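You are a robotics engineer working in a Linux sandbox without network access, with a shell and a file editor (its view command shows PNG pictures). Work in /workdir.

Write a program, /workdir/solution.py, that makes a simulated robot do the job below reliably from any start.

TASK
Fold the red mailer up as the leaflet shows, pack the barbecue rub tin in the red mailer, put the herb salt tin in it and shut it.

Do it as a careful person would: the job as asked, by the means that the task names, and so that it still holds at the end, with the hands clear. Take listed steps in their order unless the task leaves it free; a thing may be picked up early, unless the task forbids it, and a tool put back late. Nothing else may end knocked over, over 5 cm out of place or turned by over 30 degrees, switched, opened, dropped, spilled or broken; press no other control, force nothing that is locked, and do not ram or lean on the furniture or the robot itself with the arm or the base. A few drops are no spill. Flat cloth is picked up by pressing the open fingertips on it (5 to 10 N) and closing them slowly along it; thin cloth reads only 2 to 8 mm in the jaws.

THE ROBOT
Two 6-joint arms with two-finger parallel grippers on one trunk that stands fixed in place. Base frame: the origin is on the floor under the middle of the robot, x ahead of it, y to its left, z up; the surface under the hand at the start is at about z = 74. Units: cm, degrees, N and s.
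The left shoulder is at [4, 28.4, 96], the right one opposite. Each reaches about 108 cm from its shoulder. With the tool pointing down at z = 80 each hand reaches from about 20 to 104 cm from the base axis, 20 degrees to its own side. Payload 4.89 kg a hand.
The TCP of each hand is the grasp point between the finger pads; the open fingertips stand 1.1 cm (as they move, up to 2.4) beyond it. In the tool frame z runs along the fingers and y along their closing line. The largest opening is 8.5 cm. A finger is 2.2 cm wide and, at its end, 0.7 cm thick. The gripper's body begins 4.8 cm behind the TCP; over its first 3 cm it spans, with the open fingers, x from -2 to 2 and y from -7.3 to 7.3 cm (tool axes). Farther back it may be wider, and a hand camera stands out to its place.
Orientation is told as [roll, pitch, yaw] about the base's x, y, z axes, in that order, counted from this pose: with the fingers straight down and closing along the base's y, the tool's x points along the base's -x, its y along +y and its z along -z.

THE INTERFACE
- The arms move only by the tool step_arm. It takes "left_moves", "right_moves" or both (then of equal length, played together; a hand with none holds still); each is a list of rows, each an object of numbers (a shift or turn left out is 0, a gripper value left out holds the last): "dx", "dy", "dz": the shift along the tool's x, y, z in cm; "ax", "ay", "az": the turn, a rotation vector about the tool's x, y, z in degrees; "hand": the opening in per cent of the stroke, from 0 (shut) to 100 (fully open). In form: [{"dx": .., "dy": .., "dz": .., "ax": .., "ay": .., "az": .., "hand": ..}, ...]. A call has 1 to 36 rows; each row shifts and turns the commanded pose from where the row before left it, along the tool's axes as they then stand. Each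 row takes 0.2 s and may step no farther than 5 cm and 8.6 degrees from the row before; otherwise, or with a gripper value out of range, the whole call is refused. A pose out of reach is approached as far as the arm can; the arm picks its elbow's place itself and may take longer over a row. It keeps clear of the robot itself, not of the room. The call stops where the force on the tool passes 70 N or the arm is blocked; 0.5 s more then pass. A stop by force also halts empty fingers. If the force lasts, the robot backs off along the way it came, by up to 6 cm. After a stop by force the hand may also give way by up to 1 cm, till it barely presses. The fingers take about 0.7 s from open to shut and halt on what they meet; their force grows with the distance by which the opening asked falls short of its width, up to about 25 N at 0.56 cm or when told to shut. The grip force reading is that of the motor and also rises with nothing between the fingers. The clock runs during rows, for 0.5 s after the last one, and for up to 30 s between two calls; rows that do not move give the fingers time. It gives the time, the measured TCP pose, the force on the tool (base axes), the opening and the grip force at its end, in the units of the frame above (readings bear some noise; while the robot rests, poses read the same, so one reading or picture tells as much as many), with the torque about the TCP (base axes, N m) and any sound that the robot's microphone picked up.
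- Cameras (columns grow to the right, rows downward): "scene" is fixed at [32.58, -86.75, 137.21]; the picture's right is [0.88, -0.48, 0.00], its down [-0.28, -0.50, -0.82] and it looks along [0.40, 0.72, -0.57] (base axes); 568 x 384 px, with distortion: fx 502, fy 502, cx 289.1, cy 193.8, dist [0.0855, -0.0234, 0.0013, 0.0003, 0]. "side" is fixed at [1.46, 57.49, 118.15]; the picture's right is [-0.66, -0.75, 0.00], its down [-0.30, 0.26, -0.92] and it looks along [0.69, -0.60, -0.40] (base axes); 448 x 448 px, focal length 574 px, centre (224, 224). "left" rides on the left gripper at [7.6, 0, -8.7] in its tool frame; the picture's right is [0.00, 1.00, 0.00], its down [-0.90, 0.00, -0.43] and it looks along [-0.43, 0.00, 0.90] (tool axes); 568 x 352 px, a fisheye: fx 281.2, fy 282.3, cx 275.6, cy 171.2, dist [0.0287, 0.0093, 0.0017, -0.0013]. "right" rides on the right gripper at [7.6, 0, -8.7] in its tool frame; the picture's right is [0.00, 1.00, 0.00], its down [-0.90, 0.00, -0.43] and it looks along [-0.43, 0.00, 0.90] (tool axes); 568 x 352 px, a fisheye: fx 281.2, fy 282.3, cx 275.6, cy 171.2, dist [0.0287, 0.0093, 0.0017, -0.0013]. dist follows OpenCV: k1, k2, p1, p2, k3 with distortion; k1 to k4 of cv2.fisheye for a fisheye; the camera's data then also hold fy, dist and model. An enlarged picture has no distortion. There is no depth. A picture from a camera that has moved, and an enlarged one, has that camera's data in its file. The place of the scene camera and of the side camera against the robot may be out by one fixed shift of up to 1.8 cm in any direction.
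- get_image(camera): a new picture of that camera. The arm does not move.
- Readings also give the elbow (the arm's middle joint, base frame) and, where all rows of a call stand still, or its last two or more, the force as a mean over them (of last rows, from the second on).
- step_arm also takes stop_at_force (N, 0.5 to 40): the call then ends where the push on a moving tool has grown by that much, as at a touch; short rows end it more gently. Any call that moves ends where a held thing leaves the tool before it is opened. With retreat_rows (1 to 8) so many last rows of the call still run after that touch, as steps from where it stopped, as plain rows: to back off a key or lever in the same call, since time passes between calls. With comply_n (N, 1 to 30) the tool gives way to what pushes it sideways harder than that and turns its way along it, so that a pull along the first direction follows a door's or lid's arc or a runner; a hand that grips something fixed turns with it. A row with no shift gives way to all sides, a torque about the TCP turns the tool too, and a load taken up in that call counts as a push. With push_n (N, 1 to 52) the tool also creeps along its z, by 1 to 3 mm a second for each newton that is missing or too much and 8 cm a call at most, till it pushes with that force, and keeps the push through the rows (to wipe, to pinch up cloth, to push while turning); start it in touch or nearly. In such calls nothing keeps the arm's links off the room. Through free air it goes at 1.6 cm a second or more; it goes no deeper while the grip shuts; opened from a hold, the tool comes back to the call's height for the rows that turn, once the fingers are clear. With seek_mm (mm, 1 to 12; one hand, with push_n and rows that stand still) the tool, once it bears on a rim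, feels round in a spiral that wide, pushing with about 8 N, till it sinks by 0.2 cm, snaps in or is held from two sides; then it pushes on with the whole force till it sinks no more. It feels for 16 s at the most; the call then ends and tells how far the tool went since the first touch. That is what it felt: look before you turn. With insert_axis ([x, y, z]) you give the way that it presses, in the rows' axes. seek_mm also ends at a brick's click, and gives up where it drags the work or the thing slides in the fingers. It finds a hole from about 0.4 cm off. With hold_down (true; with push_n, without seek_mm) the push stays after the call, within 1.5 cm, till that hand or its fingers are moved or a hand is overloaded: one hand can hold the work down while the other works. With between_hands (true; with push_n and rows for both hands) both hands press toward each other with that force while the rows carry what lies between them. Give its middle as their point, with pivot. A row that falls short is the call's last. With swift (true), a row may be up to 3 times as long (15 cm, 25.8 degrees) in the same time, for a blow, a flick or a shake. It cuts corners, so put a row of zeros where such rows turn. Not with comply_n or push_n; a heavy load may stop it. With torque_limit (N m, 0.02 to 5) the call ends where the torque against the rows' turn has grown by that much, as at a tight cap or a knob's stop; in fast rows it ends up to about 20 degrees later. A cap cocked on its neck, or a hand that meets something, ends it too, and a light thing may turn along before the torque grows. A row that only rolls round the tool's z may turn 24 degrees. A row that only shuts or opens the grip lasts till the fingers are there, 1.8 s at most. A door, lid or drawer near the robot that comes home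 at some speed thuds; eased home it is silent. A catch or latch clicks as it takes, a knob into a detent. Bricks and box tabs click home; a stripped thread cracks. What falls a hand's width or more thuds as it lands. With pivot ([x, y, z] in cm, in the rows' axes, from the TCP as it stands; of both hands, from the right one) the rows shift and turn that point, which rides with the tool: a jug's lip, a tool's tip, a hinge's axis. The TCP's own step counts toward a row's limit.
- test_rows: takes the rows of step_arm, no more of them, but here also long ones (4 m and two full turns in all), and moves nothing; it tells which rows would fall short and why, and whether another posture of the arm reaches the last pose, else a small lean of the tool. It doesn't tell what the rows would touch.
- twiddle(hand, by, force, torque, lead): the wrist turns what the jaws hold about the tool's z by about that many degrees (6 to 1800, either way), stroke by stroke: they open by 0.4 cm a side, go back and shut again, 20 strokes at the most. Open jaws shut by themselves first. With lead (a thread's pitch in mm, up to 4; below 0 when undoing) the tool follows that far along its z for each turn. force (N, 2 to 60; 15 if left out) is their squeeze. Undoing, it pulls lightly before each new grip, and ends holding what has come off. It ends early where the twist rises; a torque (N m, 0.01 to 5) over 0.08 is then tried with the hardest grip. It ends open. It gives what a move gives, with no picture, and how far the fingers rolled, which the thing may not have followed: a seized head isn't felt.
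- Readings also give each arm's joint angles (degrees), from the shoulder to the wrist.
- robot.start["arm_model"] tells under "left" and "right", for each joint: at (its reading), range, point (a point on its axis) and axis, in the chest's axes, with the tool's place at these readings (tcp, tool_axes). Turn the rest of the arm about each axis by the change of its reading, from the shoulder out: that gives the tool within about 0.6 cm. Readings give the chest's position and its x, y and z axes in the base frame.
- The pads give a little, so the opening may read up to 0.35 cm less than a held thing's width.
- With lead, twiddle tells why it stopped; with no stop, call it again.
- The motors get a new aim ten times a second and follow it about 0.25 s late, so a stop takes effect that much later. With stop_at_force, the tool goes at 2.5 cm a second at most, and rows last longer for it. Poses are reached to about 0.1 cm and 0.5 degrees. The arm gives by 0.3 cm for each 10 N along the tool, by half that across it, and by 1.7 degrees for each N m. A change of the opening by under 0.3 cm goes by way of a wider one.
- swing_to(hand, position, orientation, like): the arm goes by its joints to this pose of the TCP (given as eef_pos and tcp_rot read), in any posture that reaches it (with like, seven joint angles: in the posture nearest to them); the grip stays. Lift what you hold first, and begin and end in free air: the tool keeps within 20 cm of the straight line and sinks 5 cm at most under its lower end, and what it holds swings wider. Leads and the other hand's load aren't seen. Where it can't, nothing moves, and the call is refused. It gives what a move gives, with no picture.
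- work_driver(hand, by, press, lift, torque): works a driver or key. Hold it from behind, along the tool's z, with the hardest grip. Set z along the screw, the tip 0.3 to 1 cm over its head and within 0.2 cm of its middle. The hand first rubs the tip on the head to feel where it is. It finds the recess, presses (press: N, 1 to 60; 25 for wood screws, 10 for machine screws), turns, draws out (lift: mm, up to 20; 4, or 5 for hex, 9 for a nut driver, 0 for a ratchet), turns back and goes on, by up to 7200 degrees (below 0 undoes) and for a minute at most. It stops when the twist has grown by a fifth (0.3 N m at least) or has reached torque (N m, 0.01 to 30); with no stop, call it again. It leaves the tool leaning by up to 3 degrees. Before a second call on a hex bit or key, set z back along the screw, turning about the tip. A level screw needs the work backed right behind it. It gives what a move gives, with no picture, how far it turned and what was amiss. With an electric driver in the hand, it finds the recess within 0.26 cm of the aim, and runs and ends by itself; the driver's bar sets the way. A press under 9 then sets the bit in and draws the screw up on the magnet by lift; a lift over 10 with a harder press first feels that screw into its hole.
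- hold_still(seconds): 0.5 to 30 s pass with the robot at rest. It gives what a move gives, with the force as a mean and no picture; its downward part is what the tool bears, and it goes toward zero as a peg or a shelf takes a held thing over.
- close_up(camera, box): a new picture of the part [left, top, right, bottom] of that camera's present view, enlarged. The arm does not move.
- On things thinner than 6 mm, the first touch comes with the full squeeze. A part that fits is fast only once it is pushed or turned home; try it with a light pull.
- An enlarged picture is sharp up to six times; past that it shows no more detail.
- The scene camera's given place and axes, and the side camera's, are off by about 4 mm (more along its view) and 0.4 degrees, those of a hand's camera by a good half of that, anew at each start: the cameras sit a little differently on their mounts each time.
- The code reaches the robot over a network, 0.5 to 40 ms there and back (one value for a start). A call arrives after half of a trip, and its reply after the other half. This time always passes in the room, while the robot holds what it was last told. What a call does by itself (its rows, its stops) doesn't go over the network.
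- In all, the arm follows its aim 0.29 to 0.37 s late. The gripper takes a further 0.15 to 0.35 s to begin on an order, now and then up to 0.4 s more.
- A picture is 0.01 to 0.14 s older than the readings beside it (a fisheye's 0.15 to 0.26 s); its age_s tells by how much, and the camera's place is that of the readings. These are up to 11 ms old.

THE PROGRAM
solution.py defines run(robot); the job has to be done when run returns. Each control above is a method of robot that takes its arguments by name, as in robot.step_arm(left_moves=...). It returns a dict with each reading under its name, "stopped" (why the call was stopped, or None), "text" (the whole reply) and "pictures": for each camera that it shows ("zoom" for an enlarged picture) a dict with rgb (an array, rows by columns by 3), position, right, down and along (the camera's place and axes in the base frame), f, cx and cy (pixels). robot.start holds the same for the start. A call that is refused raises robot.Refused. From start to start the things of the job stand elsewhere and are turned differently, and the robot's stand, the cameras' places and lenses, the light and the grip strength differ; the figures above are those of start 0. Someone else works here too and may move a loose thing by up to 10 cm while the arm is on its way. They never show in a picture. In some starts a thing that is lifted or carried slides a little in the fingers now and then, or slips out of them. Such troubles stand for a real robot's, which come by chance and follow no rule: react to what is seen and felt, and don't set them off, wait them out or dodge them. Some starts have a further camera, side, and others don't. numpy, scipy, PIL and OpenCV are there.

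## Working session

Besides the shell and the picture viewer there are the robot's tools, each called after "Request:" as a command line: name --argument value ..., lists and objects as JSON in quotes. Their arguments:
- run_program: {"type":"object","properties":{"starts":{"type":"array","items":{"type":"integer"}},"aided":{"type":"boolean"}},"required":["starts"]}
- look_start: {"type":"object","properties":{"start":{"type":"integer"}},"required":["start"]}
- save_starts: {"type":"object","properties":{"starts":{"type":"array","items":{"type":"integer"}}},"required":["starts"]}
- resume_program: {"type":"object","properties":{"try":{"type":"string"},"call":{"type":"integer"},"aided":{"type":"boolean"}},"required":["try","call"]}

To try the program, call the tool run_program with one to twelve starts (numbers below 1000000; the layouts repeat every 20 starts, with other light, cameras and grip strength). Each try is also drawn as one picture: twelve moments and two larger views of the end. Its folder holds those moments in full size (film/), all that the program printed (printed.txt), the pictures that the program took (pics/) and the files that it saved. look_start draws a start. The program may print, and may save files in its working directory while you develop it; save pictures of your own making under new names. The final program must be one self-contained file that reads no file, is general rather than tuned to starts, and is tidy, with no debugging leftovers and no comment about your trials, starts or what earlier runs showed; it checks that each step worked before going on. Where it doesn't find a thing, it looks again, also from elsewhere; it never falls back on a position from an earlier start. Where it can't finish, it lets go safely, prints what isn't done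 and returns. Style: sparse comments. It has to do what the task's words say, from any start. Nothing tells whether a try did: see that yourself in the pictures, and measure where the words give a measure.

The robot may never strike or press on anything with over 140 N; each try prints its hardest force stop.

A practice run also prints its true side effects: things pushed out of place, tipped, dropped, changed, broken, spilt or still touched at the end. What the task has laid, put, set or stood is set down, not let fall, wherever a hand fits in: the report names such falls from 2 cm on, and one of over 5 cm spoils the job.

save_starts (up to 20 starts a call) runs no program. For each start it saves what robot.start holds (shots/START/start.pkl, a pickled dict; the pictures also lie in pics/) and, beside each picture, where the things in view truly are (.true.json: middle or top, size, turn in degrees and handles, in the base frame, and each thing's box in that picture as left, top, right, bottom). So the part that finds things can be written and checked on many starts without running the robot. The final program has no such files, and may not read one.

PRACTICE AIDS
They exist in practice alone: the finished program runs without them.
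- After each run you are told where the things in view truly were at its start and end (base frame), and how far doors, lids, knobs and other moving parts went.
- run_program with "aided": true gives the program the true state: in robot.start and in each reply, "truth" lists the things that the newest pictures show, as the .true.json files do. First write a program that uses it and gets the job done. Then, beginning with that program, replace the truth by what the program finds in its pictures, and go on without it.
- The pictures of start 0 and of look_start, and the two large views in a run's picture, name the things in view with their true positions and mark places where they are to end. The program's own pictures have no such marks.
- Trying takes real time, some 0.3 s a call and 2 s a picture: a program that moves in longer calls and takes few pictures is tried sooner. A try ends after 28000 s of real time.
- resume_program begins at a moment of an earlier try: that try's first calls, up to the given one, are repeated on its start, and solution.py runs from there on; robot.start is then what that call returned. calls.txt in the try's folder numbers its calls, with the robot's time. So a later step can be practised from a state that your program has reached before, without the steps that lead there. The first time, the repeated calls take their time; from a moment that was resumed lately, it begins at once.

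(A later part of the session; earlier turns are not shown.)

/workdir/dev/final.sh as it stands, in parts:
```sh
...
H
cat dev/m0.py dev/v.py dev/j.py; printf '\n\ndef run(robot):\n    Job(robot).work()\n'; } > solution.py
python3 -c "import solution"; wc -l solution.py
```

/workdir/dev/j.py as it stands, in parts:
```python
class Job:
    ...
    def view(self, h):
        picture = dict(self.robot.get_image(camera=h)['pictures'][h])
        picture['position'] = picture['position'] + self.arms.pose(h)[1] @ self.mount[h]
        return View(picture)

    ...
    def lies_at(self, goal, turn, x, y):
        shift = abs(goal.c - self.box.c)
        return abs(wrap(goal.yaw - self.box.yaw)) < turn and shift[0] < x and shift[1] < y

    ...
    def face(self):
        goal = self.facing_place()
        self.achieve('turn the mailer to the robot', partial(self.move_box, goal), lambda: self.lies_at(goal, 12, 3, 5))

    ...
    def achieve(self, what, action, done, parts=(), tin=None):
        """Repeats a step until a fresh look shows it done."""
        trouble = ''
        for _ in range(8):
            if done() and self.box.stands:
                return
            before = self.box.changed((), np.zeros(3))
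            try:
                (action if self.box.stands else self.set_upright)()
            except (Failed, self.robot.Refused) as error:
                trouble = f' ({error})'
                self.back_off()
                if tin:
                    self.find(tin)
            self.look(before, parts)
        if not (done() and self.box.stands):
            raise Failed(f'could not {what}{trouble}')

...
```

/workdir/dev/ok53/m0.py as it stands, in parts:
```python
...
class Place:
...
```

```bash
cd /workdir && cat dev/m0.py dev/v.py
```

```text
import re
from functools import partial

import cv2
import numpy as np
from scipy.spatial.transform import Rotation

X, Y, Z = np.eye(3)
TABLE = 74.0
CARD = .28
TIN = (8.4, 5.4, 1.9)
TINS = {'barbecue rub tin': 'yellow', 'herb salt tin': 'green'}
HANDS = ('left', 'right')
SIDE = {'left': 1, 'right': -1}
OTHER = {'left': 'right', 'right': 'left'}
STROKE = 8.5
TIP = np.array([0, 0, 2.4])
CORNER = np.array([-1.1, 0, 2.4])


class Failed(Exception):
    pass


def vec(*a):
    return np.array(a, float)


def unit(v):
    return v / np.linalg.norm(v)


def sin(a):
    return np.sin(np.radians(a))


def cos(a):
    return np.cos(np.radians(a))


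def wrap(a):
    return (a + 180) % 360 - 180


def rot(axis, deg):
    return Rotation.from_rotvec(unit(axis) * np.radians(deg)).as_matrix()


def tool(camera, toward=X, lean=0):
    """Fingers down with the camera on the given side, then the hand leant over toward a direction."""
    return rot(np.cross(Z, toward), lean) @ np.column_stack([camera, np.cross(camera, Z), -Z])


def at(point, R, gap=0, ref=TIP):
    """Waypoint that puts the tool's point ref on a point, with the fingers gap cm apart."""
    return point - R @ ref, R, gap


def finger(gap, side):
    """The inner edge of one fingertip in the tool frame."""
    return vec(0, side * gap / 2, np.sqrt(5.715 ** 2 - (gap / 2 - .5) ** 2) - 3.29)


def touching(point, normal, R):
    """Waypoint that sets the shut fingertips on a card whose middle plane runs through the point."""
    return at(point + normal * (.14 + 1.1 * abs(R[:, 0] @ normal) + .7 * abs(R[:, 1] @ normal)), R)


class Place:
    def __init__(self, xy, yaw):
        self.c = vec(xy[0], xy[1], TABLE)
        self.yaw = yaw
        self.R = rot(Z, yaw)
        self.u, self.v = self.R[:, 0], self.R[:, 1]

    def __call__(self, u, v, z=0):
        return self.c + self.R @ vec(u, v, z)

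    def local(self, p):
        return (p - self.c) @ self.R


class Arms:
    def __init__(self, robot):
        self.robot = robot
        self.now = robot.start
        self.aim = {h: self.pose(h) for h in HANDS}
        self.clicks = 0

    def note(self, reply):
        self.now = reply
        self.clicks += sum(line.count('click') for line in reply['text'].splitlines() if 'heard' in line)

    def pose(self, h):
        R = Rotation.from_euler('xyz', self.now[h + '_tcp_rot'], degrees=True).as_matrix()
        return vec(*self.now[h + '_eef_pos']), R @ np.diag([-1., 1, -1])

    def point(self, h, ref=TIP):
        p, R = self.pose(h)
        return p + R @ ref

    def force(self, h):
        return vec(*self.now[h + '_wrist_force'])

    def gap(self, h):
        return self.now[h + '_grip_width']

    def rows(self, h, path, step):
        """Rows that follow the waypoints, each with the number of the waypoint it leads to."""
        rows = []
        p0, R0 = self.aim[h]
        for k, (p, R, gap) in enumerate(path):
            turn = Rotation.from_matrix(R0.T @ R).as_rotvec()
            n = int(max(1, np.ceil(np.linalg.norm(p - p0) / step), np.ceil(np.degrees(np.linalg.norm(turn)) / 8)))
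            for _ in range(n):
                values = np.r_[R0.T @ (p - p0) / n, np.degrees(turn) / n]
                row = dict(zip(('dx', 'dy', 'dz', 'ax', 'ay', 'az'), values.tolist()))
                if gap is not None:
                    row['hand'] = float(np.clip(100 * gap / STROKE, 0, 100))
                rows.append((k, row))
                R0 = R0 @ Rotation.from_rotvec(turn / n).as_matrix()
            p0, R0 = p, R
        return rows

    def go(self, paths, step=4.5, rest=0, carrying=False, **options):
        """Plays the hands' paths together. Returns False at an asked-for touch, fails at any other stop."""
        for _ in range(4):
            rows = {h: self.rows(h, path, step) for h, path in paths.items()}
            n = max(map(len, rows.values())) + rest
            for h, path in paths.items():
                rows[h] += [(len(path) - 1, {})] * (n - len(rows[h]))
            for i in range(0, n, 36):
                self.note(self.robot.step_arm(**{h + '_moves': [row for _, row in rows[h][i:i + 36]] for h in rows}, **options))
                short = {key.split()[0]: str(text) for key, text in self.now.items() if 'out of reach' in key}
                stop = self.now['stopped'] or ' '.join(short.values())
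                if stop:
                    break
            for h, path in paths.items():
                self.settle(h, *path[-1][:2], bool(stop) or 'push_n' in options)
            off = max(np.linalg.norm(self.pose(h)[0] - paths[h][-1][0]) for h in paths)
            if not self.now['stopped'] and (off < 2 - bool(short) or 'push_n' in options):
                return True
            if 'as was asked' in stop:
                return False
            if not short and (carrying or 'left the tool' not in stop):
                break
            # The move goes on after a flap has sprung off the fingers, and past a waypoint that is out of reach.
            row = re.search(r'row (\d+)', stop)
            i = min(n - 1, i + (int(row.group(1)) - 1 if row else 0))
            paths = {h: path[min(rows[h][i][0] + (h in short), len(path) - 1):] for h, path in paths.items()}
        raise Failed(stop or 'a hand fell short of its goal')

    def settle(self, h, goal, R_goal, yielded):
        """Estimates the commanded pose that the next rows will start from."""
        p, R = self.pose(h)
        F = self.force(h)
        if np.linalg.norm(F) > 2.5:
            p = p - .015 * (F + R[:, 2] * (F @ R[:, 2]))
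        if yielded or np.linalg.norm(goal - p) > .5:
            self.aim[h] = p, R
        else:
            trust = min(.9, .25 + np.linalg.norm(goal - self.aim[h][0]) / 15)
            error = Rotation.from_matrix(R_goal.T @ R).as_rotvec()
            self.aim[h] = goal + trust * (p - goal), R_goal @ Rotation.from_rotvec(.3 * error).as_matrix()

    def push(self, h, direction, newtons, rows=4, **options):
        axis = (self.pose(h)[1].T @ direction).tolist()
        self.go({h: [self.here(h)]}, rest=rows - 1, push_n=newtons, insert_axis=axis, **options)

    def wait(self, seconds):
        self.note(self.robot.hold_still(seconds=seconds))

    def here(self, h, shift=0, gap=None):
        p, R = self.aim[h]
        return p + shift, R, gap

    def via(self, h, goal, height):
        """Path up to a height above the table, across, and down to the goal, never winding the wrist past its end."""
        p, R = self.aim[h]
        level = max(min(p[2], TABLE + 26), goal[0][2], TABLE + height)
        top = lambda q: vec(q[0], q[1], level)
        path = [(vec(p[0], p[1], max(p[2], level)), R, None)]
        a, b = (np.degrees(np.arctan2(*self.camera_side(r)[1::-1])) % 360 for r in (R, goal[1]))
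        if abs(a - b) > 120:
            path.append((top((p + goal[0]) / 2), tool(vec(cos((a + b) / 2), sin((a + b) / 2), 0)), None))
        return path + [(top(goal[0]), goal[1], goal[2]), goal]

    @staticmethod
    def camera_side(R):
        z = R[:, 2]
        return R[:, 0] - (z - Z) * R[2, 0] / (z[2] - 1)


def mirrored(half):
    return half + [(-u, v) for u, v in half[::-1]]


def net():
    """The blank's panels as name: (parent, hinge point, outward direction, outline), in cm as it lies flat."""
    panels = {
        'base': (None, None, None, mirrored([(10.33, -5.66), (10.33, 5.66)])),
        'front': ('base', -5.66 * Y, -Y, mirrored([(0, -10.9), (.75, -11.2), (1.05, -11.95), (10, -11.95), (10, -5.66)])),
        'back': ('base', 5.66 * Y, Y, mirrored([(10, 5.66), (10, 11.94)])),
        'lid': ('back', 11.94 * Y, Y, mirrored([(9.19, 11.94), (9.19, 22.6), (8.62, 22.91)])),
        'tuck': ('lid', 22.91 * Y, Y, mirrored([(8.62, 22.91), (8.62, 26.5), (8.1, 27.9), (6.7, 28.5)]))}
    ear = [(10, 5.9), (14.7, 5.9), (15.1, 6.3), (15.1, 10.15), (12.7, 11.5), (10, 11.75)]
    wing = [(9.19, 12.1), (11, 12.8), (12, 13.5), (13, 14.6), (14, 15.9), (14.5, 17), (14.5, 20.3), (9.19, 22.1)]
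    strip = lambda a, va, b, vb: [(a, -va), (b, -vb), (b, vb), (a, va)]
    for s in (-1, 1):
        for name, parent, outline in (
                ('front ear', 'front', [(u, -v) for u, v in ear]), ('back ear', 'back', ear), ('wing', 'lid', wing),
                ('outer', 'base', strip(10.33, 5.75, 16.63, 5.65)), ('top', ('outer', s), strip(16.63, 5.65, 17.31, 5.25)),
                ('inner', ('top', s), strip(17.31, 5.25, 23.5, 5))):
            panels[name, s] = parent, s * outline[0][0] * X, s * X, [(s * u, v) for u, v in outline]
    return panels


def faces(outline):
    """Both faces of a panel, with points close enough together for a fisheye."""
    ring = [p for a, b in zip(outline, outline[1:] + outline[:1])
            for p in np.linspace(a, b, int(np.hypot(*np.subtract(a, b)) / 3) + 1, endpoint=False)]
    return np.array([[(u, v, z) for u, v in ring] for z in (-CARD / 2, CARD / 2)])


PANELS = net()
FACES = {name: faces(panel[3]) for name, panel in PANELS.items()}


class Mailer(Place):
    def __init__(self, xy, yaw, angle=None):
        super().__init__(xy, yaw)
        self.angle = dict.fromkeys(PANELS, 0.) if angle is None else dict(angle)

    def changed(self, free, by):
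        other = Mailer(self.c[:2] + by[:2], self.yaw + by[2], self.angle)
        for name, turn in zip(free, by[3:]):
            other.angle[name] += turn
        return other

    def frames(self):
        R = self.R @ rot(X, -self.angle['base'])
        frames = {'base': (R, self(0, 5.66, CARD / 2) - 5.66 * R[:, 1])}
        for name, (parent, hinge, out, _) in PANELS.items():
            if parent:
                R, t = frames[parent]
                bent = R @ cv2.Rodrigues(vec(out[1], -out[0], 0) * np.radians(self.angle[name]))[0]
                frames[name] = bent, t + (R - bent) @ hinge
        return frames

    def on(self, name, u, v):
        R, t = self.frames()[name]
        return t + R @ vec(u, v, 0)

    def polygons(self):
        return [face for name, (R, t) in self.frames().items() for face in FACES[name] @ R.T + t]

    def slope(self, e):
        return cos(e) * self.v + sin(e) * Z

    def on_lid(self, u, e, r, t=0, q=0):
        """A point r along the lid at elevation e (180 is shut), and q farther along the tuck bent by t."""
        return self(u, 5.66, 6.42) + r * self.slope(e) + q * self.slope(e + t)

    @property
    def elevation(self):
        return self.angle['back'] + self.angle['lid']

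    @property
    def stands(self):
        return self.angle['base'] < 10


def large(image, area):
    """The picture without its small patches, such as print and the leaflet's drawings."""
    labels = cv2.connectedComponents((image > 0).astype(np.uint8))[1]
    return (image * (np.bincount(labels.ravel(), image.ravel())[labels] > area)).astype(np.float32)


class View:
    """A hand camera's picture, sorted by colour."""

    def __init__(self, picture):
        self.picture = picture
        rgb = np.asarray(picture['rgb']).astype(np.float32)
        high, low = rgb.max(2), rgb.min(2)
        greyish = low > .7 * high
        white = np.median(rgb[greyish & (high >= np.percentile(high[greyish], 70))], axis=0) if greyish.any() else vec(200, 200, 200)
        r, g, b = np.moveaxis(cv2.GaussianBlur(rgb, (0, 0), .7) / white, 2, 0).astype(np.float32) + .02
        redness = (r - g - np.maximum(g - b, 0)) / r
        red = np.clip((redness - np.clip(.55 - r / 2, .2, .35)) / .15, 0, 1) * (r > .12)
        pale = (g > .42) & (np.minimum(r, b) > .72 * g) & (red < .5)
        self.red, self.pale = large(red, 1500), large((1 - red) * pale, 2000)
        self.yellow = (g - b > .32 * r) & (r > g) & (g > .5 * r) & (r > .2)
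        self.green = (g > 1.2 * r) & (g > 1.1 * b) & (g > .13)
        self.evidence = self.red - self.pale

    def project(self, points):
        p = self.picture
        x, y, z = np.moveaxis((points - p['position']) @ np.column_stack([p['right'], p['down'], p['along']]), -1, 0)
        r = np.hypot(x, y) + 1e-9
        theta = np.minimum(np.arctan2(r, z), 1.5)
        scale = theta * np.polyval([*p['dist'][::-1], 1], theta ** 2) / r
        return np.stack([p['f'] * x * scale + p['cx'], p['fy'] * y * scale + p['cy']], -1)

    def sample(self, image, points):
        at = self.project(points).astype(np.float32)
        return cv2.remap(image.astype(np.float32), at[..., 0], at[..., 1], cv2.INTER_LINEAR)

    def silhouette(self, polygons):
        mask = np.zeros(self.red.shape, np.uint8)
        pixels = np.round(16 * self.project(np.concatenate(polygons))).astype(np.int32)
        for ring in np.split(pixels, np.cumsum([len(p) for p in polygons[:-1]])):
            cv2.fillPoly(mask, [ring], 1, shift=4)
        return mask

    def score(self, polygons):
        return float(np.vdot(self.silhouette(polygons).astype(np.float32), self.evidence))


def mount_error(view, p, R, gap):
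    """How far the camera sits from its given place (tool axes), from where it sees the open fingertips."""
    y, t = gap / 2, np.linspace(0, 1, 8)[:, None]
    edges = ((vec(.7, y, .87), vec(-.9, y, .87), 1.5 * Z), (vec(-1.18, y, .4), vec(-1.18, y, -1.2), -X),
             (vec(1, y + .15, .87), vec(1, y + .6, .87), 1.5 * Z), (vec(1, y + .7, .7), vec(1, y + .7, 0), Y))
    sides = [np.concatenate([(a + t * (b - a) + k * out) * (1, s, 1) for a, b, out in edges for s in (-1, 1)]) for k in (.07, -.07)]
    light = np.log(cv2.GaussianBlur(np.asarray(view.picture['rgb']).max(2).astype(np.float32), (0, 0), .7) + 60)
    best = np.zeros(3)
    for cell, n in ((.08, 11), (.015, 7)):
        shifts = best + cell * np.mgrid[-n:n + 1, -n:n + 1, -n:n + 1].reshape(3, -1).T
        outside, inside = (view.sample(light, p + (side - shifts[:, None]) @ R.T) for side in sides)
        best = shifts[np.argmax((outside - inside).mean(1))]
    return best


def fit(views, box, free=(), reach=1., finest=.06):
    """Pattern search for the place and the free angles whose silhouette best covers the red."""
    scale = np.r_[1, 1, 3, [10] * len(free)]

    def score(x):
        polygons = box.changed(free, x * scale).polygons()
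        return sum(view.score(polygons) for view in views) - 4 * x[3:] @ x[3:]

    def explore(x, best):
        for move in np.eye(len(x)) * reach:
            for trial in (x + move, x - move):
                value = score(trial)
                if value > best:
                    x, best = trial, value
                    break
        return x, best

    x = np.zeros(len(scale))
    best = score(x)
    while reach >= finest:
        ahead, value = explore(x, best)
        if value <= best:
            reach /= 2
        while value > best:
            leap, x, best = 2 * ahead - x, ahead, value
            ahead, value = explore(leap, score(leap))
    return box.changed(free, x * scale), best


def misfit(views, box):
    """The share of the silhouette that shows bare table, or whose surroundings show red."""
    polygons, wrong, right = box.polygons(), 0, 1
    for view in views:
        mask = view.silhouette(polygons)
        core, rim, halo = cv2.erode(mask, np.ones((5, 5))), cv2.dilate(mask, np.ones((5, 5))), cv2.dilate(mask, np.ones((41, 41)))
        wrong += (view.pale * core).sum() + (view.red * (halo - rim)).sum()
        right += (view.red * mask).sum()
    return (wrong + 100) / right


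def grid(x, y, z, cell):
    xs, ys = np.meshgrid(np.arange(*x, cell), np.arange(*y, cell), indexing='ij')
    return np.stack([xs, ys, np.full_like(xs, TABLE + z, float)], -1)


def blobs(mask):
    """The connected parts of a mask, largest first."""
    _, labels, stats, _ = cv2.connectedComponentsWithStats(mask.astype(np.uint8))
    return [labels == k + 1 for k in np.argsort(-stats[1:, cv2.CC_STAT_AREA])[:6]]


def find_blank(views):
    points = grid((20, 110), (-60, 60), 0, 1.)
    red = sum(view.sample(view.evidence, points) for view in views) > .5
    found = blobs(cv2.morphologyEx(red.astype(np.uint8), cv2.MORPH_OPEN, np.ones((5, 5))))
    if not found:
        return None
    middle = points[found[0]].mean(0)
    guesses = [Mailer(middle - 6.5 * rot(Z, yaw) @ Y, yaw) for yaw in range(0, 360, 30)]
    box = max((fit(views, guess, reach=4, finest=2) for guess in guesses), key=lambda result: result[1])[0]
    return fit(views, box, reach=2)[0]


def find_table(views):
    """The table's near edge and its two ends."""
    points = grid((15, 90), (-90, 90), 0, .5)
    seen = sum(view.sample(np.ones_like(view.red), points) for view in views)
    top = sum(view.sample(view.red + view.pale, points) for view in views)

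    def rise(top, seen):
        share = top / (seen + 1e-6)
        step = np.convolve(share, np.r_[np.ones(6), -np.ones(6)], 'valid')
        return 6 + np.argmax(step * (np.minimum(seen[:-11], seen[11:]) > 5))
    near = rise(top[:, 110:250].sum(1), seen[:, 110:250].sum(1))
    top, seen = top[near + 4:near + 40].sum(0), seen[near + 4:near + 40].sum(0)
    right, left = rise(top[:120], seen[:120]), -1 - rise(top[:-121:-1], seen[:-121:-1])
    return points[near, 0, 0], points[0, right, 1], points[0, left, 1]


def find_tin(views, colour):
    """The tin's place, with u along its length, from the view that shows it most like a whole lid."""
    points, found = grid((20, 105), (-70, 70), TIN[2], .2), []
    for view in views:
        mask = view.sample(getattr(view, colour), points) > .5
        for blob in blobs(cv2.morphologyEx(mask.astype(np.uint8), cv2.MORPH_CLOSE, np.ones((5, 5)))):
            centre, size, yaw = cv2.minAreaRect(points[blob][:, :2].astype(np.float32))
            error = abs(max(size) - TIN[0]) + abs(min(size) - TIN[1])
            if error < 3.5 and blob.sum() * .04 > .55 * size[0] * size[1]:
                found.append((error + np.linalg.norm(view.picture['position'][:2] - centre) / 40, Place(centre, yaw + 90 * (size[0] < size[1]))))
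    return min(found, key=lambda f: f[0])[1] if found else None
```

```bash
cd /workdir && cat dev/inj2.py; for d in runs/058_start77 runs/053_start88 runs/053_start91 runs/058_start79; do echo == $d; grep -E '^## | look |  !' $d/log.txt | head -40 | cut -c1-150; done
```

```text
# dev only: lay the blank out askew, and force a move of the mailer before the tuck and the shut
class Inj(Dev):
    skew = False
    def flat_place(s):
        p = super().flat_place()
        return Place(p.c, p.yaw - (11 if p.c[0] < 52 else 18) * cos(p.yaw)) if s.skew else p
    def lies_at(s, goal, turn, x, y):
        return super().lies_at(goal, 3.5 if s.skew else turn, x, y)
    def lay_out(s):
        s.skew = True
        try: super().lay_out()
        except Failed: pass
        s.skew = False
    def face(s):
        who = sys._getframe(1).f_code.co_name
        if who in ('tuck', 'shut') and who not in s.did:
            s.did.add(who); n = []
            g = s.facing_place(); g = Place(g.c + (2.5 * X if who == 'tuck' else 0), g.yaw + (6 if who == 'tuck' else 0))
            s.achieve('forced move ' + who, lambda: (n.append(1), s.move_box(g)), lambda: bool(n))
        super().face()
    did = set()


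def run(robot):
    spy = Spy(robot)
    if spy.T['red mailer']['yaw'] == 67: return probe(robot)
    Inj(spy).work()
== runs/058_start77
## move the barbecue rub tin aside
# 23 look 1.6s mis 0.002 [55.25 -6.53] -76.5 err [-0.15  0.07] 0.5 f=2(0)
## move the herb salt tin aside
# 38 look 1.4s mis 0.002 [55.25 -6.59] -76.5 err [-0.15  0.01] 0.5 f=3(0)
## raise the front wall
## lay the blank out
# 46 look 1.8s mis 0.001 [51.48 -3.14] -41.1 err [-0.22  0.16] -0.1 f=2(0) t=-2(0)
## lay the blank out
# 54 look 2.2s mis 0.001 [49.97 -5.08] -23.3 err [-0.33  0.12] 0.7 
## lay the blank out
# 62 look 1.9s mis 0.002 [49.99 -5.47] -18.4 err [-0.21  0.13] 0.6 
## lay the blank out
# 70 look 1.5s mis 0.002 [50.   -5.63] -17.2 err [-0.2   0.07] -0.2 
## lay the blank out
# 78 look 1.8s mis 0.002 [50.   -5.79] -15.8 err [-0.2   0.01] 0.2 
## lay the blank out
# 86 look 1.7s mis 0.001 [49.87 -5.7 ] -16.1 err [-0.33  0.1 ] -0.1 t=-2(0)
## lay the blank out
# 94 look 2.0s mis 0.001 [49.97 -5.8 ] -15.2 err [-0.23  0.1 ] -0.2 
## lay the blank out
# 102 look 1.7s mis 0.001 [49.99 -5.83] -15.2 err [-0.31  0.07] -0.2 
# 126 look 2.1s mis 0.002 [50.18 -5.58] -15.2 err [-0.22  0.12] -0.2 f=91(90) Lfe=-24(-26) Rfe=-30(-26)
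## raise the back wall
# 159 look 1.2s mis 0.004 [50.37 -5.77] -15.5 err [-0.13  0.03] 0.5 f=91(89) b=78(79) l=-25(-25) t=6(3) Lfe=-24(-26) Lbe=0(-7) Rfe=-30(-26) Rbe=0(-7)
## fold the right ears in
## turn the mailer to the robot
# 169 look 1.2s mis 0.004 [57.12 -0.25] -89.4 err [-0.17 -0.05] 0.6 f=94(90) b=70(76) l=-16(-25) t=-2(3) Lfe=-24(-26) Lbe=0(-6) Rfe=-30(-26) Rbe=0(-6)
# 191 look 1.8s mis 0.011 [56.94 -0.25] -90.4 err [-0.26  0.05] 0.6 f=90(87) b=75(78) l=-22(-26) t=1(3) Lfe=-24(-26) Lbe=0(-6) Rfe=90(91) Rbe=90(89)
## fold the left ears in
# 213 look 1.6s mis 0.010 [56.69 -0.25] -88.9 err [-0.21  0.05] 0.1 f=91(89) b=75(79) l=-20(-26) t=-7(3) Lfe=90(90) Lbe=102(89) Rfe=90(91) Rbe=90(89)
## lock the left side wall
# 240 look 6.0s mis 0.021 [57.   -0.19] -89.8 err [0.1  0.01] 0.2 f=90(89) b=92(90) l=-28(-26) t=-0(3) Lfe=90(90) Lbe=102(90) Lo=90(90) Lt=90(90) Li=9
## lock the right side wall
# 267 look 3.4s mis 0.024 [56.75 -0.06] -90.2 err [-0.15  0.04] -0.2 f=91(88) b=90(90) l=-26(-26) t=4(3) Lfe=90(90) Lbe=102(90) Lo=90(90) Lt=90(90) Li
## pack the barbecue rub tin
# 284 look 1.8s mis 0.025 [56.62 -0.06] -89.8 err [-0.27  0.04] 0.2 f=91(88) b=90(90) l=-26(-26) t=1(3) Lfe=90(90) Lbe=102(90) Lo=90(90) Lt=90(90) Li=
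## pack the barbecue rub tin
# 297 look 1.3s mis 0.025 [56.62 -0.06] -89.8 err [-0.27  0.04] 0.2 f=91(88) b=90(90) l=-26(-26) t=1(2) Lfe=90(90) Lbe=102(90) Lo=90(90) Lt=90(90) Li=
## pack the herb salt tin
# 314 look 1.6s mis 0.028 [56.69 -0.06] -89.8 err [-0.21  0.04] 0.2 f=91(88) b=90(90) l=-26(-26) t=3(2) Lfe=90(90) Lbe=102(90) Lo=90(90) Lt=90(90) Li=
== runs/053_start88
## INJ (0, 15)
## move the barbecue rub tin aside
# 23 look 1.3s mis 0.002 [61.13  6.44] -103.9 err [-0.17 -0.06] 0.1 f=2(0)
## move the herb salt tin aside
# 38 look 1.1s mis 0.001 [61.13  6.44] -103.9 err [-0.17 -0.06] 0.1 
## raise the front wall
## lay the blank out
# 46 look 1.7s mis 0.001 [61.39  6.48] -115.5 err [-0.11 -0.12] 0.5 f=2(0) t=-3(0)
## lay the blank out
# 54 look 1.8s mis 0.001 [61.39  6.55] -127.5 err [-0.21 -0.05] -0.5 f=2(0)
## lay the blank out
# 62 look 1.8s mis 0.001 [61.7   6.94] -133.5 err [-0.2  -0.06] -0.5 f=2(0) t=-2(0)
## lay the blank out
# 70 look 2.1s mis 0.001 [63.21  5.6 ] -149.8 err [-0.19 -0.2 ] 0.2 t=-2(0)
## lay the blank out
# 78 look 1.7s mis 0.001 [62.19  5.59] -167.8 err [-0.21 -0.11] 0.2 t=-2(0)
# 96 look 1.8s mis 0.002 [62.25  5.41] -167.5 err [-0.25 -0.19] 0.5 f=91(90) t=-2(0) Lfe=-26(-25) Rfe=-24(-25)
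## raise the back wall
# 129 look 1.1s mis 0.004 [62.57  5.66] -167.5 err [-0.03 -0.04] 0.5 f=90(87) b=78(80) l=-24(-25) t=8(3) Lfe=-26(-25) Lbe=0(-9) Rfe=-24(-25) Rbe=0(-9)
## fold the right ears in
## turn the mailer to the robot
# 139 look 1.1s mis 0.005 [57.62  0.06] -90.4 err [-0.08 -0.04] -0.4 f=92(90) b=75(76) l=-26(-25) t=6(3) Lfe=-26(-25) Lbe=0(-9) Rfe=-24(-25) Rbe=0(-9)
# 161 look 1.7s mis 0.003 [57.44  0.  ] -90.9 err [-0.26  0.  ] 0.1 f=95(88) b=75(79) l=-22(-27) t=-5(3) Lfe=-26(-25) Lbe=0(-9) Rfe=90(90) Rbe=102(90)
## fold the left ears in
# 183 look 1.4s mis 0.002 [57.25  0.12] -90.2 err [-0.15  0.02] -0.2 f=95(88) b=76(79) l=-25(-27) t=3(3) Lfe=90(91) Lbe=96(90) Rfe=90(90) Rbe=102(90)
## lock the left side wall
# 210 look 1.4s mis 0.003 [57.25  0.06] -90.9 err [-0.25 -0.14] 0.1 f=94(88) b=90(89) l=-30(-27) t=3(2) Lfe=90(90) Lbe=96(90) Lo=89(90) Lt=90(89) Li=9
## lock the right side wall
# 237 look 1.5s mis 0.004 [57.12  0.19] -90.2 err [ 0.02 -0.11] 0.8 f=91(89) b=90(89) l=-27(-26) t=3(2) Lfe=90(90) Lbe=96(90) Lo=89(90) Lt=90(89) Li=9
## pack the barbecue rub tin
## FAILED Failed('injected drop')
# 258 look 0.9s mis 0.004 [57.12  0.19] -90.0 err [ 0.02 -0.11] 1.0 f=91(89) b=90(89) l=-27(-26) t=4(2) Lfe=90(90) Lbe=96(90) Lo=89(90) Lt=90(89) Li=9
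## pack the barbecue rub tin
# 268 look 1.0s mis 0.003 [57.12 -7.64] -89.2 err [ 0.12 -0.14] 0.8 f=91(89) b=90(89) l=-27(-26) t=5(2) Lfe=90(90) Lbe=96(90) Lo=89(90) Lt=90(89) Li=9
## pack the barbecue rub tin
# 285 look 0.9s mis 0.004 [57.12 -7.64] -89.1 err [ 0.12 -0.14] 0.9 f=91(89) b=90(89) l=-27(-26) t=4(2) Lfe=90(90) Lbe=96(90) Lo=89(90) Lt=90(89) Li=9
## pack the barbecue rub tin
# 298 look 0.9s mis 0.003 [57.   -7.57] -89.4 err [ 0.   -0.07] 0.6 f=91(89) b=90(89) l=-27(-26) t=4(2) Lfe=90(90) Lbe=96(90) Lo=89(90) Lt=90(89) Li=9
## pack the herb salt tin
# 315 look 1.0s mis 0.002 [57.   -7.57] -89.6 err [ 0.   -0.07] 0.4 f=91(89) b=90(89) l=-27(-26) t=3(2) Lfe=90(90) Lbe=96(90) Lo=89(90) Lt=90(89) Li=9
== runs/053_start91
## INJ (1, 5.5)
## move the barbecue rub tin aside
# 23 look 1.2s mis 0.001 [65.87  5.36] 128.8 err [-0.03 -0.04] -0.2 f=-2(0)
## move the herb salt tin aside
  ! 31 stopped in row 9 (right hand): the held thing left the tool; the commanded pose is now the measured one
## FAILED Failed('stopped in row 9 (right hand): the held thing left the tool; the commanded pose is now the measured one')
# 39 look 0.8s mis 0.001 [65.87  5.36] 128.8 err [-0.03 -0.04] -0.2 f=-2(0)
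## move the herb salt tin aside
# 58 look 1.0s mis 0.001 [65.87  5.3 ] 128.8 err [-0.03 -0.1 ] -0.2 f=-2(0)
## raise the front wall
## lay the blank out
# 66 look 1.9s mis 0.001 [65.5  5.9] 136.5 err [ 0.  -0.1] 0.5 f=-2(0)
## lay the blank out
# 74 look 1.8s mis 0.001 [64.61  6.98] 152.2 err [-0.09 -0.12] 0.2 f=-2(0)
## lay the blank out
# 82 look 1.1s mis 0.001 [63.64  7.17] 170.8 err [-0.16 -0.13] -0.2 f=-2(0)
## lay the blank out
# 90 look 1.5s mis 0.001 [61.86  6.02] 177.4 err [-0.14 -0.08] 0.4 
# 108 look 1.6s mis 0.001 [61.98  5.9 ] 177.4 err [-0.12 -0.1 ] 0.4 f=93(90) Lfe=-25(-24) Rfe=-25(-24)
## raise the back wall
# 141 look 1.4s mis 0.002 [62.11  5.96] 177.1 err [-0.19 -0.14] 0.1 f=90(88) b=78(79) l=-21(-24) t=-0(3) Lfe=-25(-24) Lbe=0(-6) Rfe=-25(-24) Rbe=0(-6)
## fold the right ears in
## turn the mailer to the robot
# 151 look 1.5s mis 0.015 [57.75  0.12] -90.0 err [-0.05 -0.08] 0.0 f=94(90) b=75(75) l=-23(-24) t=3(3) Lfe=-25(-24) Lbe=0(-6) Rfe=-25(-24) Rbe=0(-6)
# 173 look 1.6s mis 0.014 [57.62  0.12] -90.8 err [ 0.02 -0.08] 0.2 f=91(88) b=77(79) l=-26(-25) t=13(3) Lfe=-25(-24) Lbe=0(-6) Rfe=90(90) Rbe=97(90)
## fold the left ears in
# 195 look 1.9s mis 0.013 [57.69  0.06] -90.6 err [-0.01 -0.04] 0.4 f=91(88) b=77(78) l=-23(-26) t=-0(2) Lfe=90(90) Lbe=90(90) Rfe=90(90) Rbe=97(89)
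## lock the left side wall
# 222 look 1.3s mis 0.001 [57.88  0.12] -91.3 err [0.08 0.02] -0.3 f=90(88) b=90(88) l=-29(-26) t=1(2) Lfe=90(90) Lbe=90(90) Lo=91(90) Lt=90(91) Li=90
## lock the right side wall
# 249 look 0.9s mis 0.002 [57.88  0.12] -90.6 err [ 0.08 -0.17] 0.4 f=91(88) b=90(87) l=-29(-25) t=3(2) Lfe=90(90) Lbe=90(90) Lo=91(90) Lt=90(90) Li=9
## pack the barbecue rub tin
# 266 look 0.7s mis 0.002 [57.88  0.12] -90.6 err [ 0.08 -0.17] 0.4 f=91(88) b=90(87) l=-29(-25) t=3(2) Lfe=90(90) Lbe=90(90) Lo=91(90) Lt=90(90) Li=9
## pack the barbecue rub tin
# 279 look 0.8s mis 0.002 [57.94  0.12] -90.8 err [ 0.14 -0.17] 0.2 f=91(88) b=90(87) l=-28(-25) t=2(2) Lfe=90(90) Lbe=90(90) Lo=91(90) Lt=90(90) Li=9
## pack the herb salt tin
## FAILED Failed('injected drop')
# 300 look 0.8s mis 0.002 [58.    0.19] -90.6 err [ 0.2  -0.11] 0.4 f=91(88) b=90(87) l=-28(-25) t=3(2) Lfe=90(90) Lbe=90(90) Lo=91(90) Lt=90(90) Li=9
## pack the herb salt tin
# 313 look 1.0s mis 0.002 [57.94  0.12] -90.6 err [ 0.14 -0.17] 0.4 f=91(88) b=90(87) l=-28(-25) t=2(2) Lfe=90(90) Lbe=90(90) Lo=91(90) Lt=90(90) Li=9
== runs/058_start79
## move the barbecue rub tin aside
# 23 look 1.3s mis 0.002 [76.13 -1.59] 167.6 err [-0.17 -0.19] -0.4 
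## move the herb salt tin aside
# 38 look 1.2s mis 0.001 [76.13 -1.59] 167.6 err [-0.17 -0.19] -0.4 t=-2(-0)
## raise the front wall
## lay the blank out
# 46 look 1.8s mis 0.001 [67.68  9.15] -150.2 err [-0.22 -0.25] -0.2 t=-2(0)
## lay the blank out
# 54 look 1.3s mis 0.002 [64.63  4.24] -167.3 err [-0.37 -0.36] 0.7 t=-2(0)
## lay the blank out
# 62 look 1.7s mis 0.001 [65.41  6.77] -160.0 err [-0.19 -0.23] -0.0 t=-2(0)
# 80 look 1.6s mis 0.002 [65.6   6.71] -160.2 err [-0.1  -0.19] -0.2 f=93(90) t=-2(0) Lfe=-29(-25) Rfe=-23(-25)
## raise the back wall
# 90 look 1.1s mis 0.002 [65.    5.94] -180.0 err [-0.1  -0.26] 0.0 f=92(90) t=-2(0) Lfe=-29(-25) Rfe=-23(-25)
## raise the back wall
# 123 look 1.2s mis 0.002 [65.25  6.19] -179.8 err [-0.15 -0.11] -0.8 f=93(89) b=78(78) l=-24(-24) t=6(3) Lfe=-29(-25) Rfe=-23(-25)
## fold the right ears in
## turn the mailer to the robot
# 133 look 1.4s mis 0.002 [60.25  0.  ] -90.4 err [-0.15 -0.1 ] -0.4 f=94(90) b=74(76) l=-22(-24) t=3(3) Lfe=-29(-25) Rfe=-23(-25)
# 155 look 1.8s mis 0.003 [60.   -0.06] -91.3 err [-0.2  -0.06] -0.3 f=95(87) b=74(78) l=-20(-24) t=-2(3) Lfe=-29(-25) Rfe=90(90) Rbe=91(90)
## fold the left ears in
# 177 look 1.7s mis 0.002 [59.88 -0.12] -90.6 err [-0.23 -0.12] -0.6 f=91(88) b=74(78) l=-20(-26) t=-2(3) Lfe=90(91) Lbe=101(89) Rfe=90(90) Rbe=91(89)
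## lock the left side wall
# 204 look 1.5s mis 0.003 [60.12 -0.19] -92.1 err [-0.27 -0.19] -0.1 f=90(87) b=82(90) l=-12(-26) t=-12(2) Lfe=90(90) Lbe=101(90) Lo=89(90) Lt=90(92) 
## lock the right side wall
# 231 look 1.5s mis 0.002 [60.06 -0.31] -92.1 err [-0.04 -0.21] -0.1 f=91(88) b=90(90) l=-25(-24) t=3(2) Lfe=90(90) Lbe=101(90) Lo=89(90) Lt=90(92) Li
## pack the barbecue rub tin
# 248 look 0.8s mis 0.002 [60.06 -0.31] -92.1 err [-0.04 -0.21] -0.1 f=91(88) b=90(90) l=-25(-24) t=3(2) Lfe=90(90) Lbe=101(90) Lo=89(90) Lt=90(92) Li
## pack the barbecue rub tin
# 261 look 0.7s mis 0.002 [60.06 -0.31] -92.1 err [-0.04 -0.21] -0.1 f=91(88) b=90(90) l=-25(-24) t=3(2) Lfe=90(90) Lbe=101(90) Lo=89(90) Lt=90(92) Li
## pack the herb salt tin
# 278 look 0.7s mis 0.002 [60.06 -0.25] -92.2 err [-0.04 -0.15] -0.2 f=91(88) b=90(90) l=-25(-24) t=3(2) Lfe=90(90) Lbe=101(90) Lo=89(90) Lt=90(92) Li
## fold the left wing
# 295 look 1.3s mis 0.003 [60.12 -0.31] -92.2 err [ 0.12 -0.21] -0.2 f=91(89) b=90(91) l=-15(-20) t=-14(-3) Lfe=90(90) Lbe=101(90) Lw=88(87) Lo=89(90)
## fold the right wing
# 312 look 1.3s mis 0.003 [60.12 -0.25] -92.8 err [ 0.02 -0.15] -0.8 f=91(88) b=90(91) l=-15(-20) t=-17(-3) Lfe=90(90) Lbe=101(90) Lw=88(86) Lo=89(90)
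## fold the tuck
## forced move tuck
# 322 look 0.9s mis 0.003 [63.06  0.  ] -84.0 err [ 0.26 -0.1 ] 0.0 f=91(90) b=90(91) l=-15(-20) t=-14(-3) Lfe=90(90) Lbe=101(90) Lw=88(86) Lo=89(90) 
# 334 look 1.1s mis 0.006 [63.75  0.12] -84.8 err [ 0.05 -0.17] -0.8 f=91(90) b=90(91) l=6(3) t=52(56) Lfe=90(90) Lbe=101(90) Lw=88(86) Lo=89(90) Lt=9
```

```bash
cd /workdir && python3 - <<'E'
p='dev/j.py'; s=open(p).read()
s=s.replace("lambda: self.lies_at(goal, 12, 3, 5))","lambda: self.lies_at(goal, 8, 2.5, 4))")
s=s.replace("""        trouble = ''
        for _ in range(8):""","""        trouble = ''
        for _ in range(10):""")
open(p,'w').write(s)
p='dev/v.py'; s=open(p).read()
old="""                found.append((error + np.linalg.norm(view.picture['position'][:2] - centre) / 40, Place(centre, yaw + 90 * (size[0] < size[1]))))
"""
new="""                error += np.linalg.norm(view.picture['position'][:2] - centre) / 40
                found.append((error, Place(centre, yaw + 90 * (size[0] < size[1]))))
"""
assert old in s
s=s.replace(old,new); open(p,'w').write(s)
E
sh dev/final.sh; diff dev/final_b.py solution.py; awk 'length>140' solution.py; grep -n "open(\|truth\|pickle" solution.py; cp solution.py dev/final_c.py; mkdir -p dev/ok58 && cp dev/m0.py dev/v.py dev/j.py dev/ok58/; md5sum solution.py; sed -n '/def ear(/,/def ears/p' solution.py
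```

```text
1052 solution.py
429c429,430
<                 found.append((error + np.linalg.norm(view.picture['position'][:2] - centre) / 40, Place(centre, yaw + 90 * (size[0] < size[1]))))
---
>                 error += np.linalg.norm(view.picture['position'][:2] - centre) / 40
>                 found.append((error, Place(centre, yaw + 90 * (size[0] < size[1]))))
563c564
<         return Place((np.clip(58, self.table[0] + 10.5, self.table[0] + 21), 0), -90)
---
>         return Place((np.clip(58, self.table[0] + 9, self.table[0] + 21), 0), -90)
610c611,612
<         self.achieve('lay the blank out', self.drag, lambda: self.lies_at(self.flat_place(), 13, 2.5, 4))
---
>         # The nearer the blank lies, the squarer it must be to leave the arms room.
>         self.achieve('lay the blank out', self.drag, lambda: self.lies_at(self.flat_place(), min(13, self.box.c[0] - 33), 2.5, 4))
614c616
<         self.achieve('turn the mailer to the robot', partial(self.move_box, goal), lambda: self.lies_at(goal, 12, 4, 5))
---
>         self.achieve('turn the mailer to the robot', partial(self.move_box, goal), lambda: self.lies_at(goal, 8, 2.5, 4))
686c688,691
<         arms, box = self.arms, self.box
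---
>         arms, box, goal = self.arms, self.box, self.flat_place()
>         # The arm has no room to lift a lid that points toward the robot's body.
>         if box.angle['back'] < 30 and not (self.lies_at(goal, 16, 4, 6) and box(0, 57)[0] > 41):
>             return self.move_box(goal)
966c971,972
<         self.face()
---
>         if self.box.elevation < 110:
>             self.face()
996c1002
<         for _ in range(8):
---
>         for _ in range(10):
7673d79bc89c9fad0e967867934a160d  solution.py
    def ear(self, h, part):
        arms, box = self.arms, self.box
        end = 1 if part == 'back' else -1
        name, out, wall = (part + ' ear', -SIDE[h]), -SIDE[h] * box.u, end * box.v
        start, tilt = box.angle[name], rot(np.cross(Z, wall), 2)
        sag = (.1 + 3.5 * cos(box.angle[part])) * wall

        def grip(a, gap, shift=0):
            along = cos(a) * out - sin(a) * wall
            point = box(0, 5.66 * end, .14) + 10 * out + tilt @ (4 * along + 3 * Z)
            return at(point + shift, tilt @ tool(end * along, along, 22), gap)
        axis = grip(start, 0)[1][:, 2]
        arms.go({h: arms.via(h, grip(start, 4, sag - 5 * axis), 10) + [grip(start, 4, sag), grip(start, 3.4)]})
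        self.pinch(h)
        box.angle[name] = 45
        arms.go({h: [grip(a, 0) for a in np.linspace(start, 152, int((152 - start) / 7.5) + 2)[1:]]})
        self.still_pinched(h)
        arms.wait(7)
        arms.go({h: [grip(a, 0) for a in np.linspace(152, 92, 9)[1:]]})
        box.angle[name] = 90
        self.withdraw(h, 6, 2)

    def ears(self, h):
```

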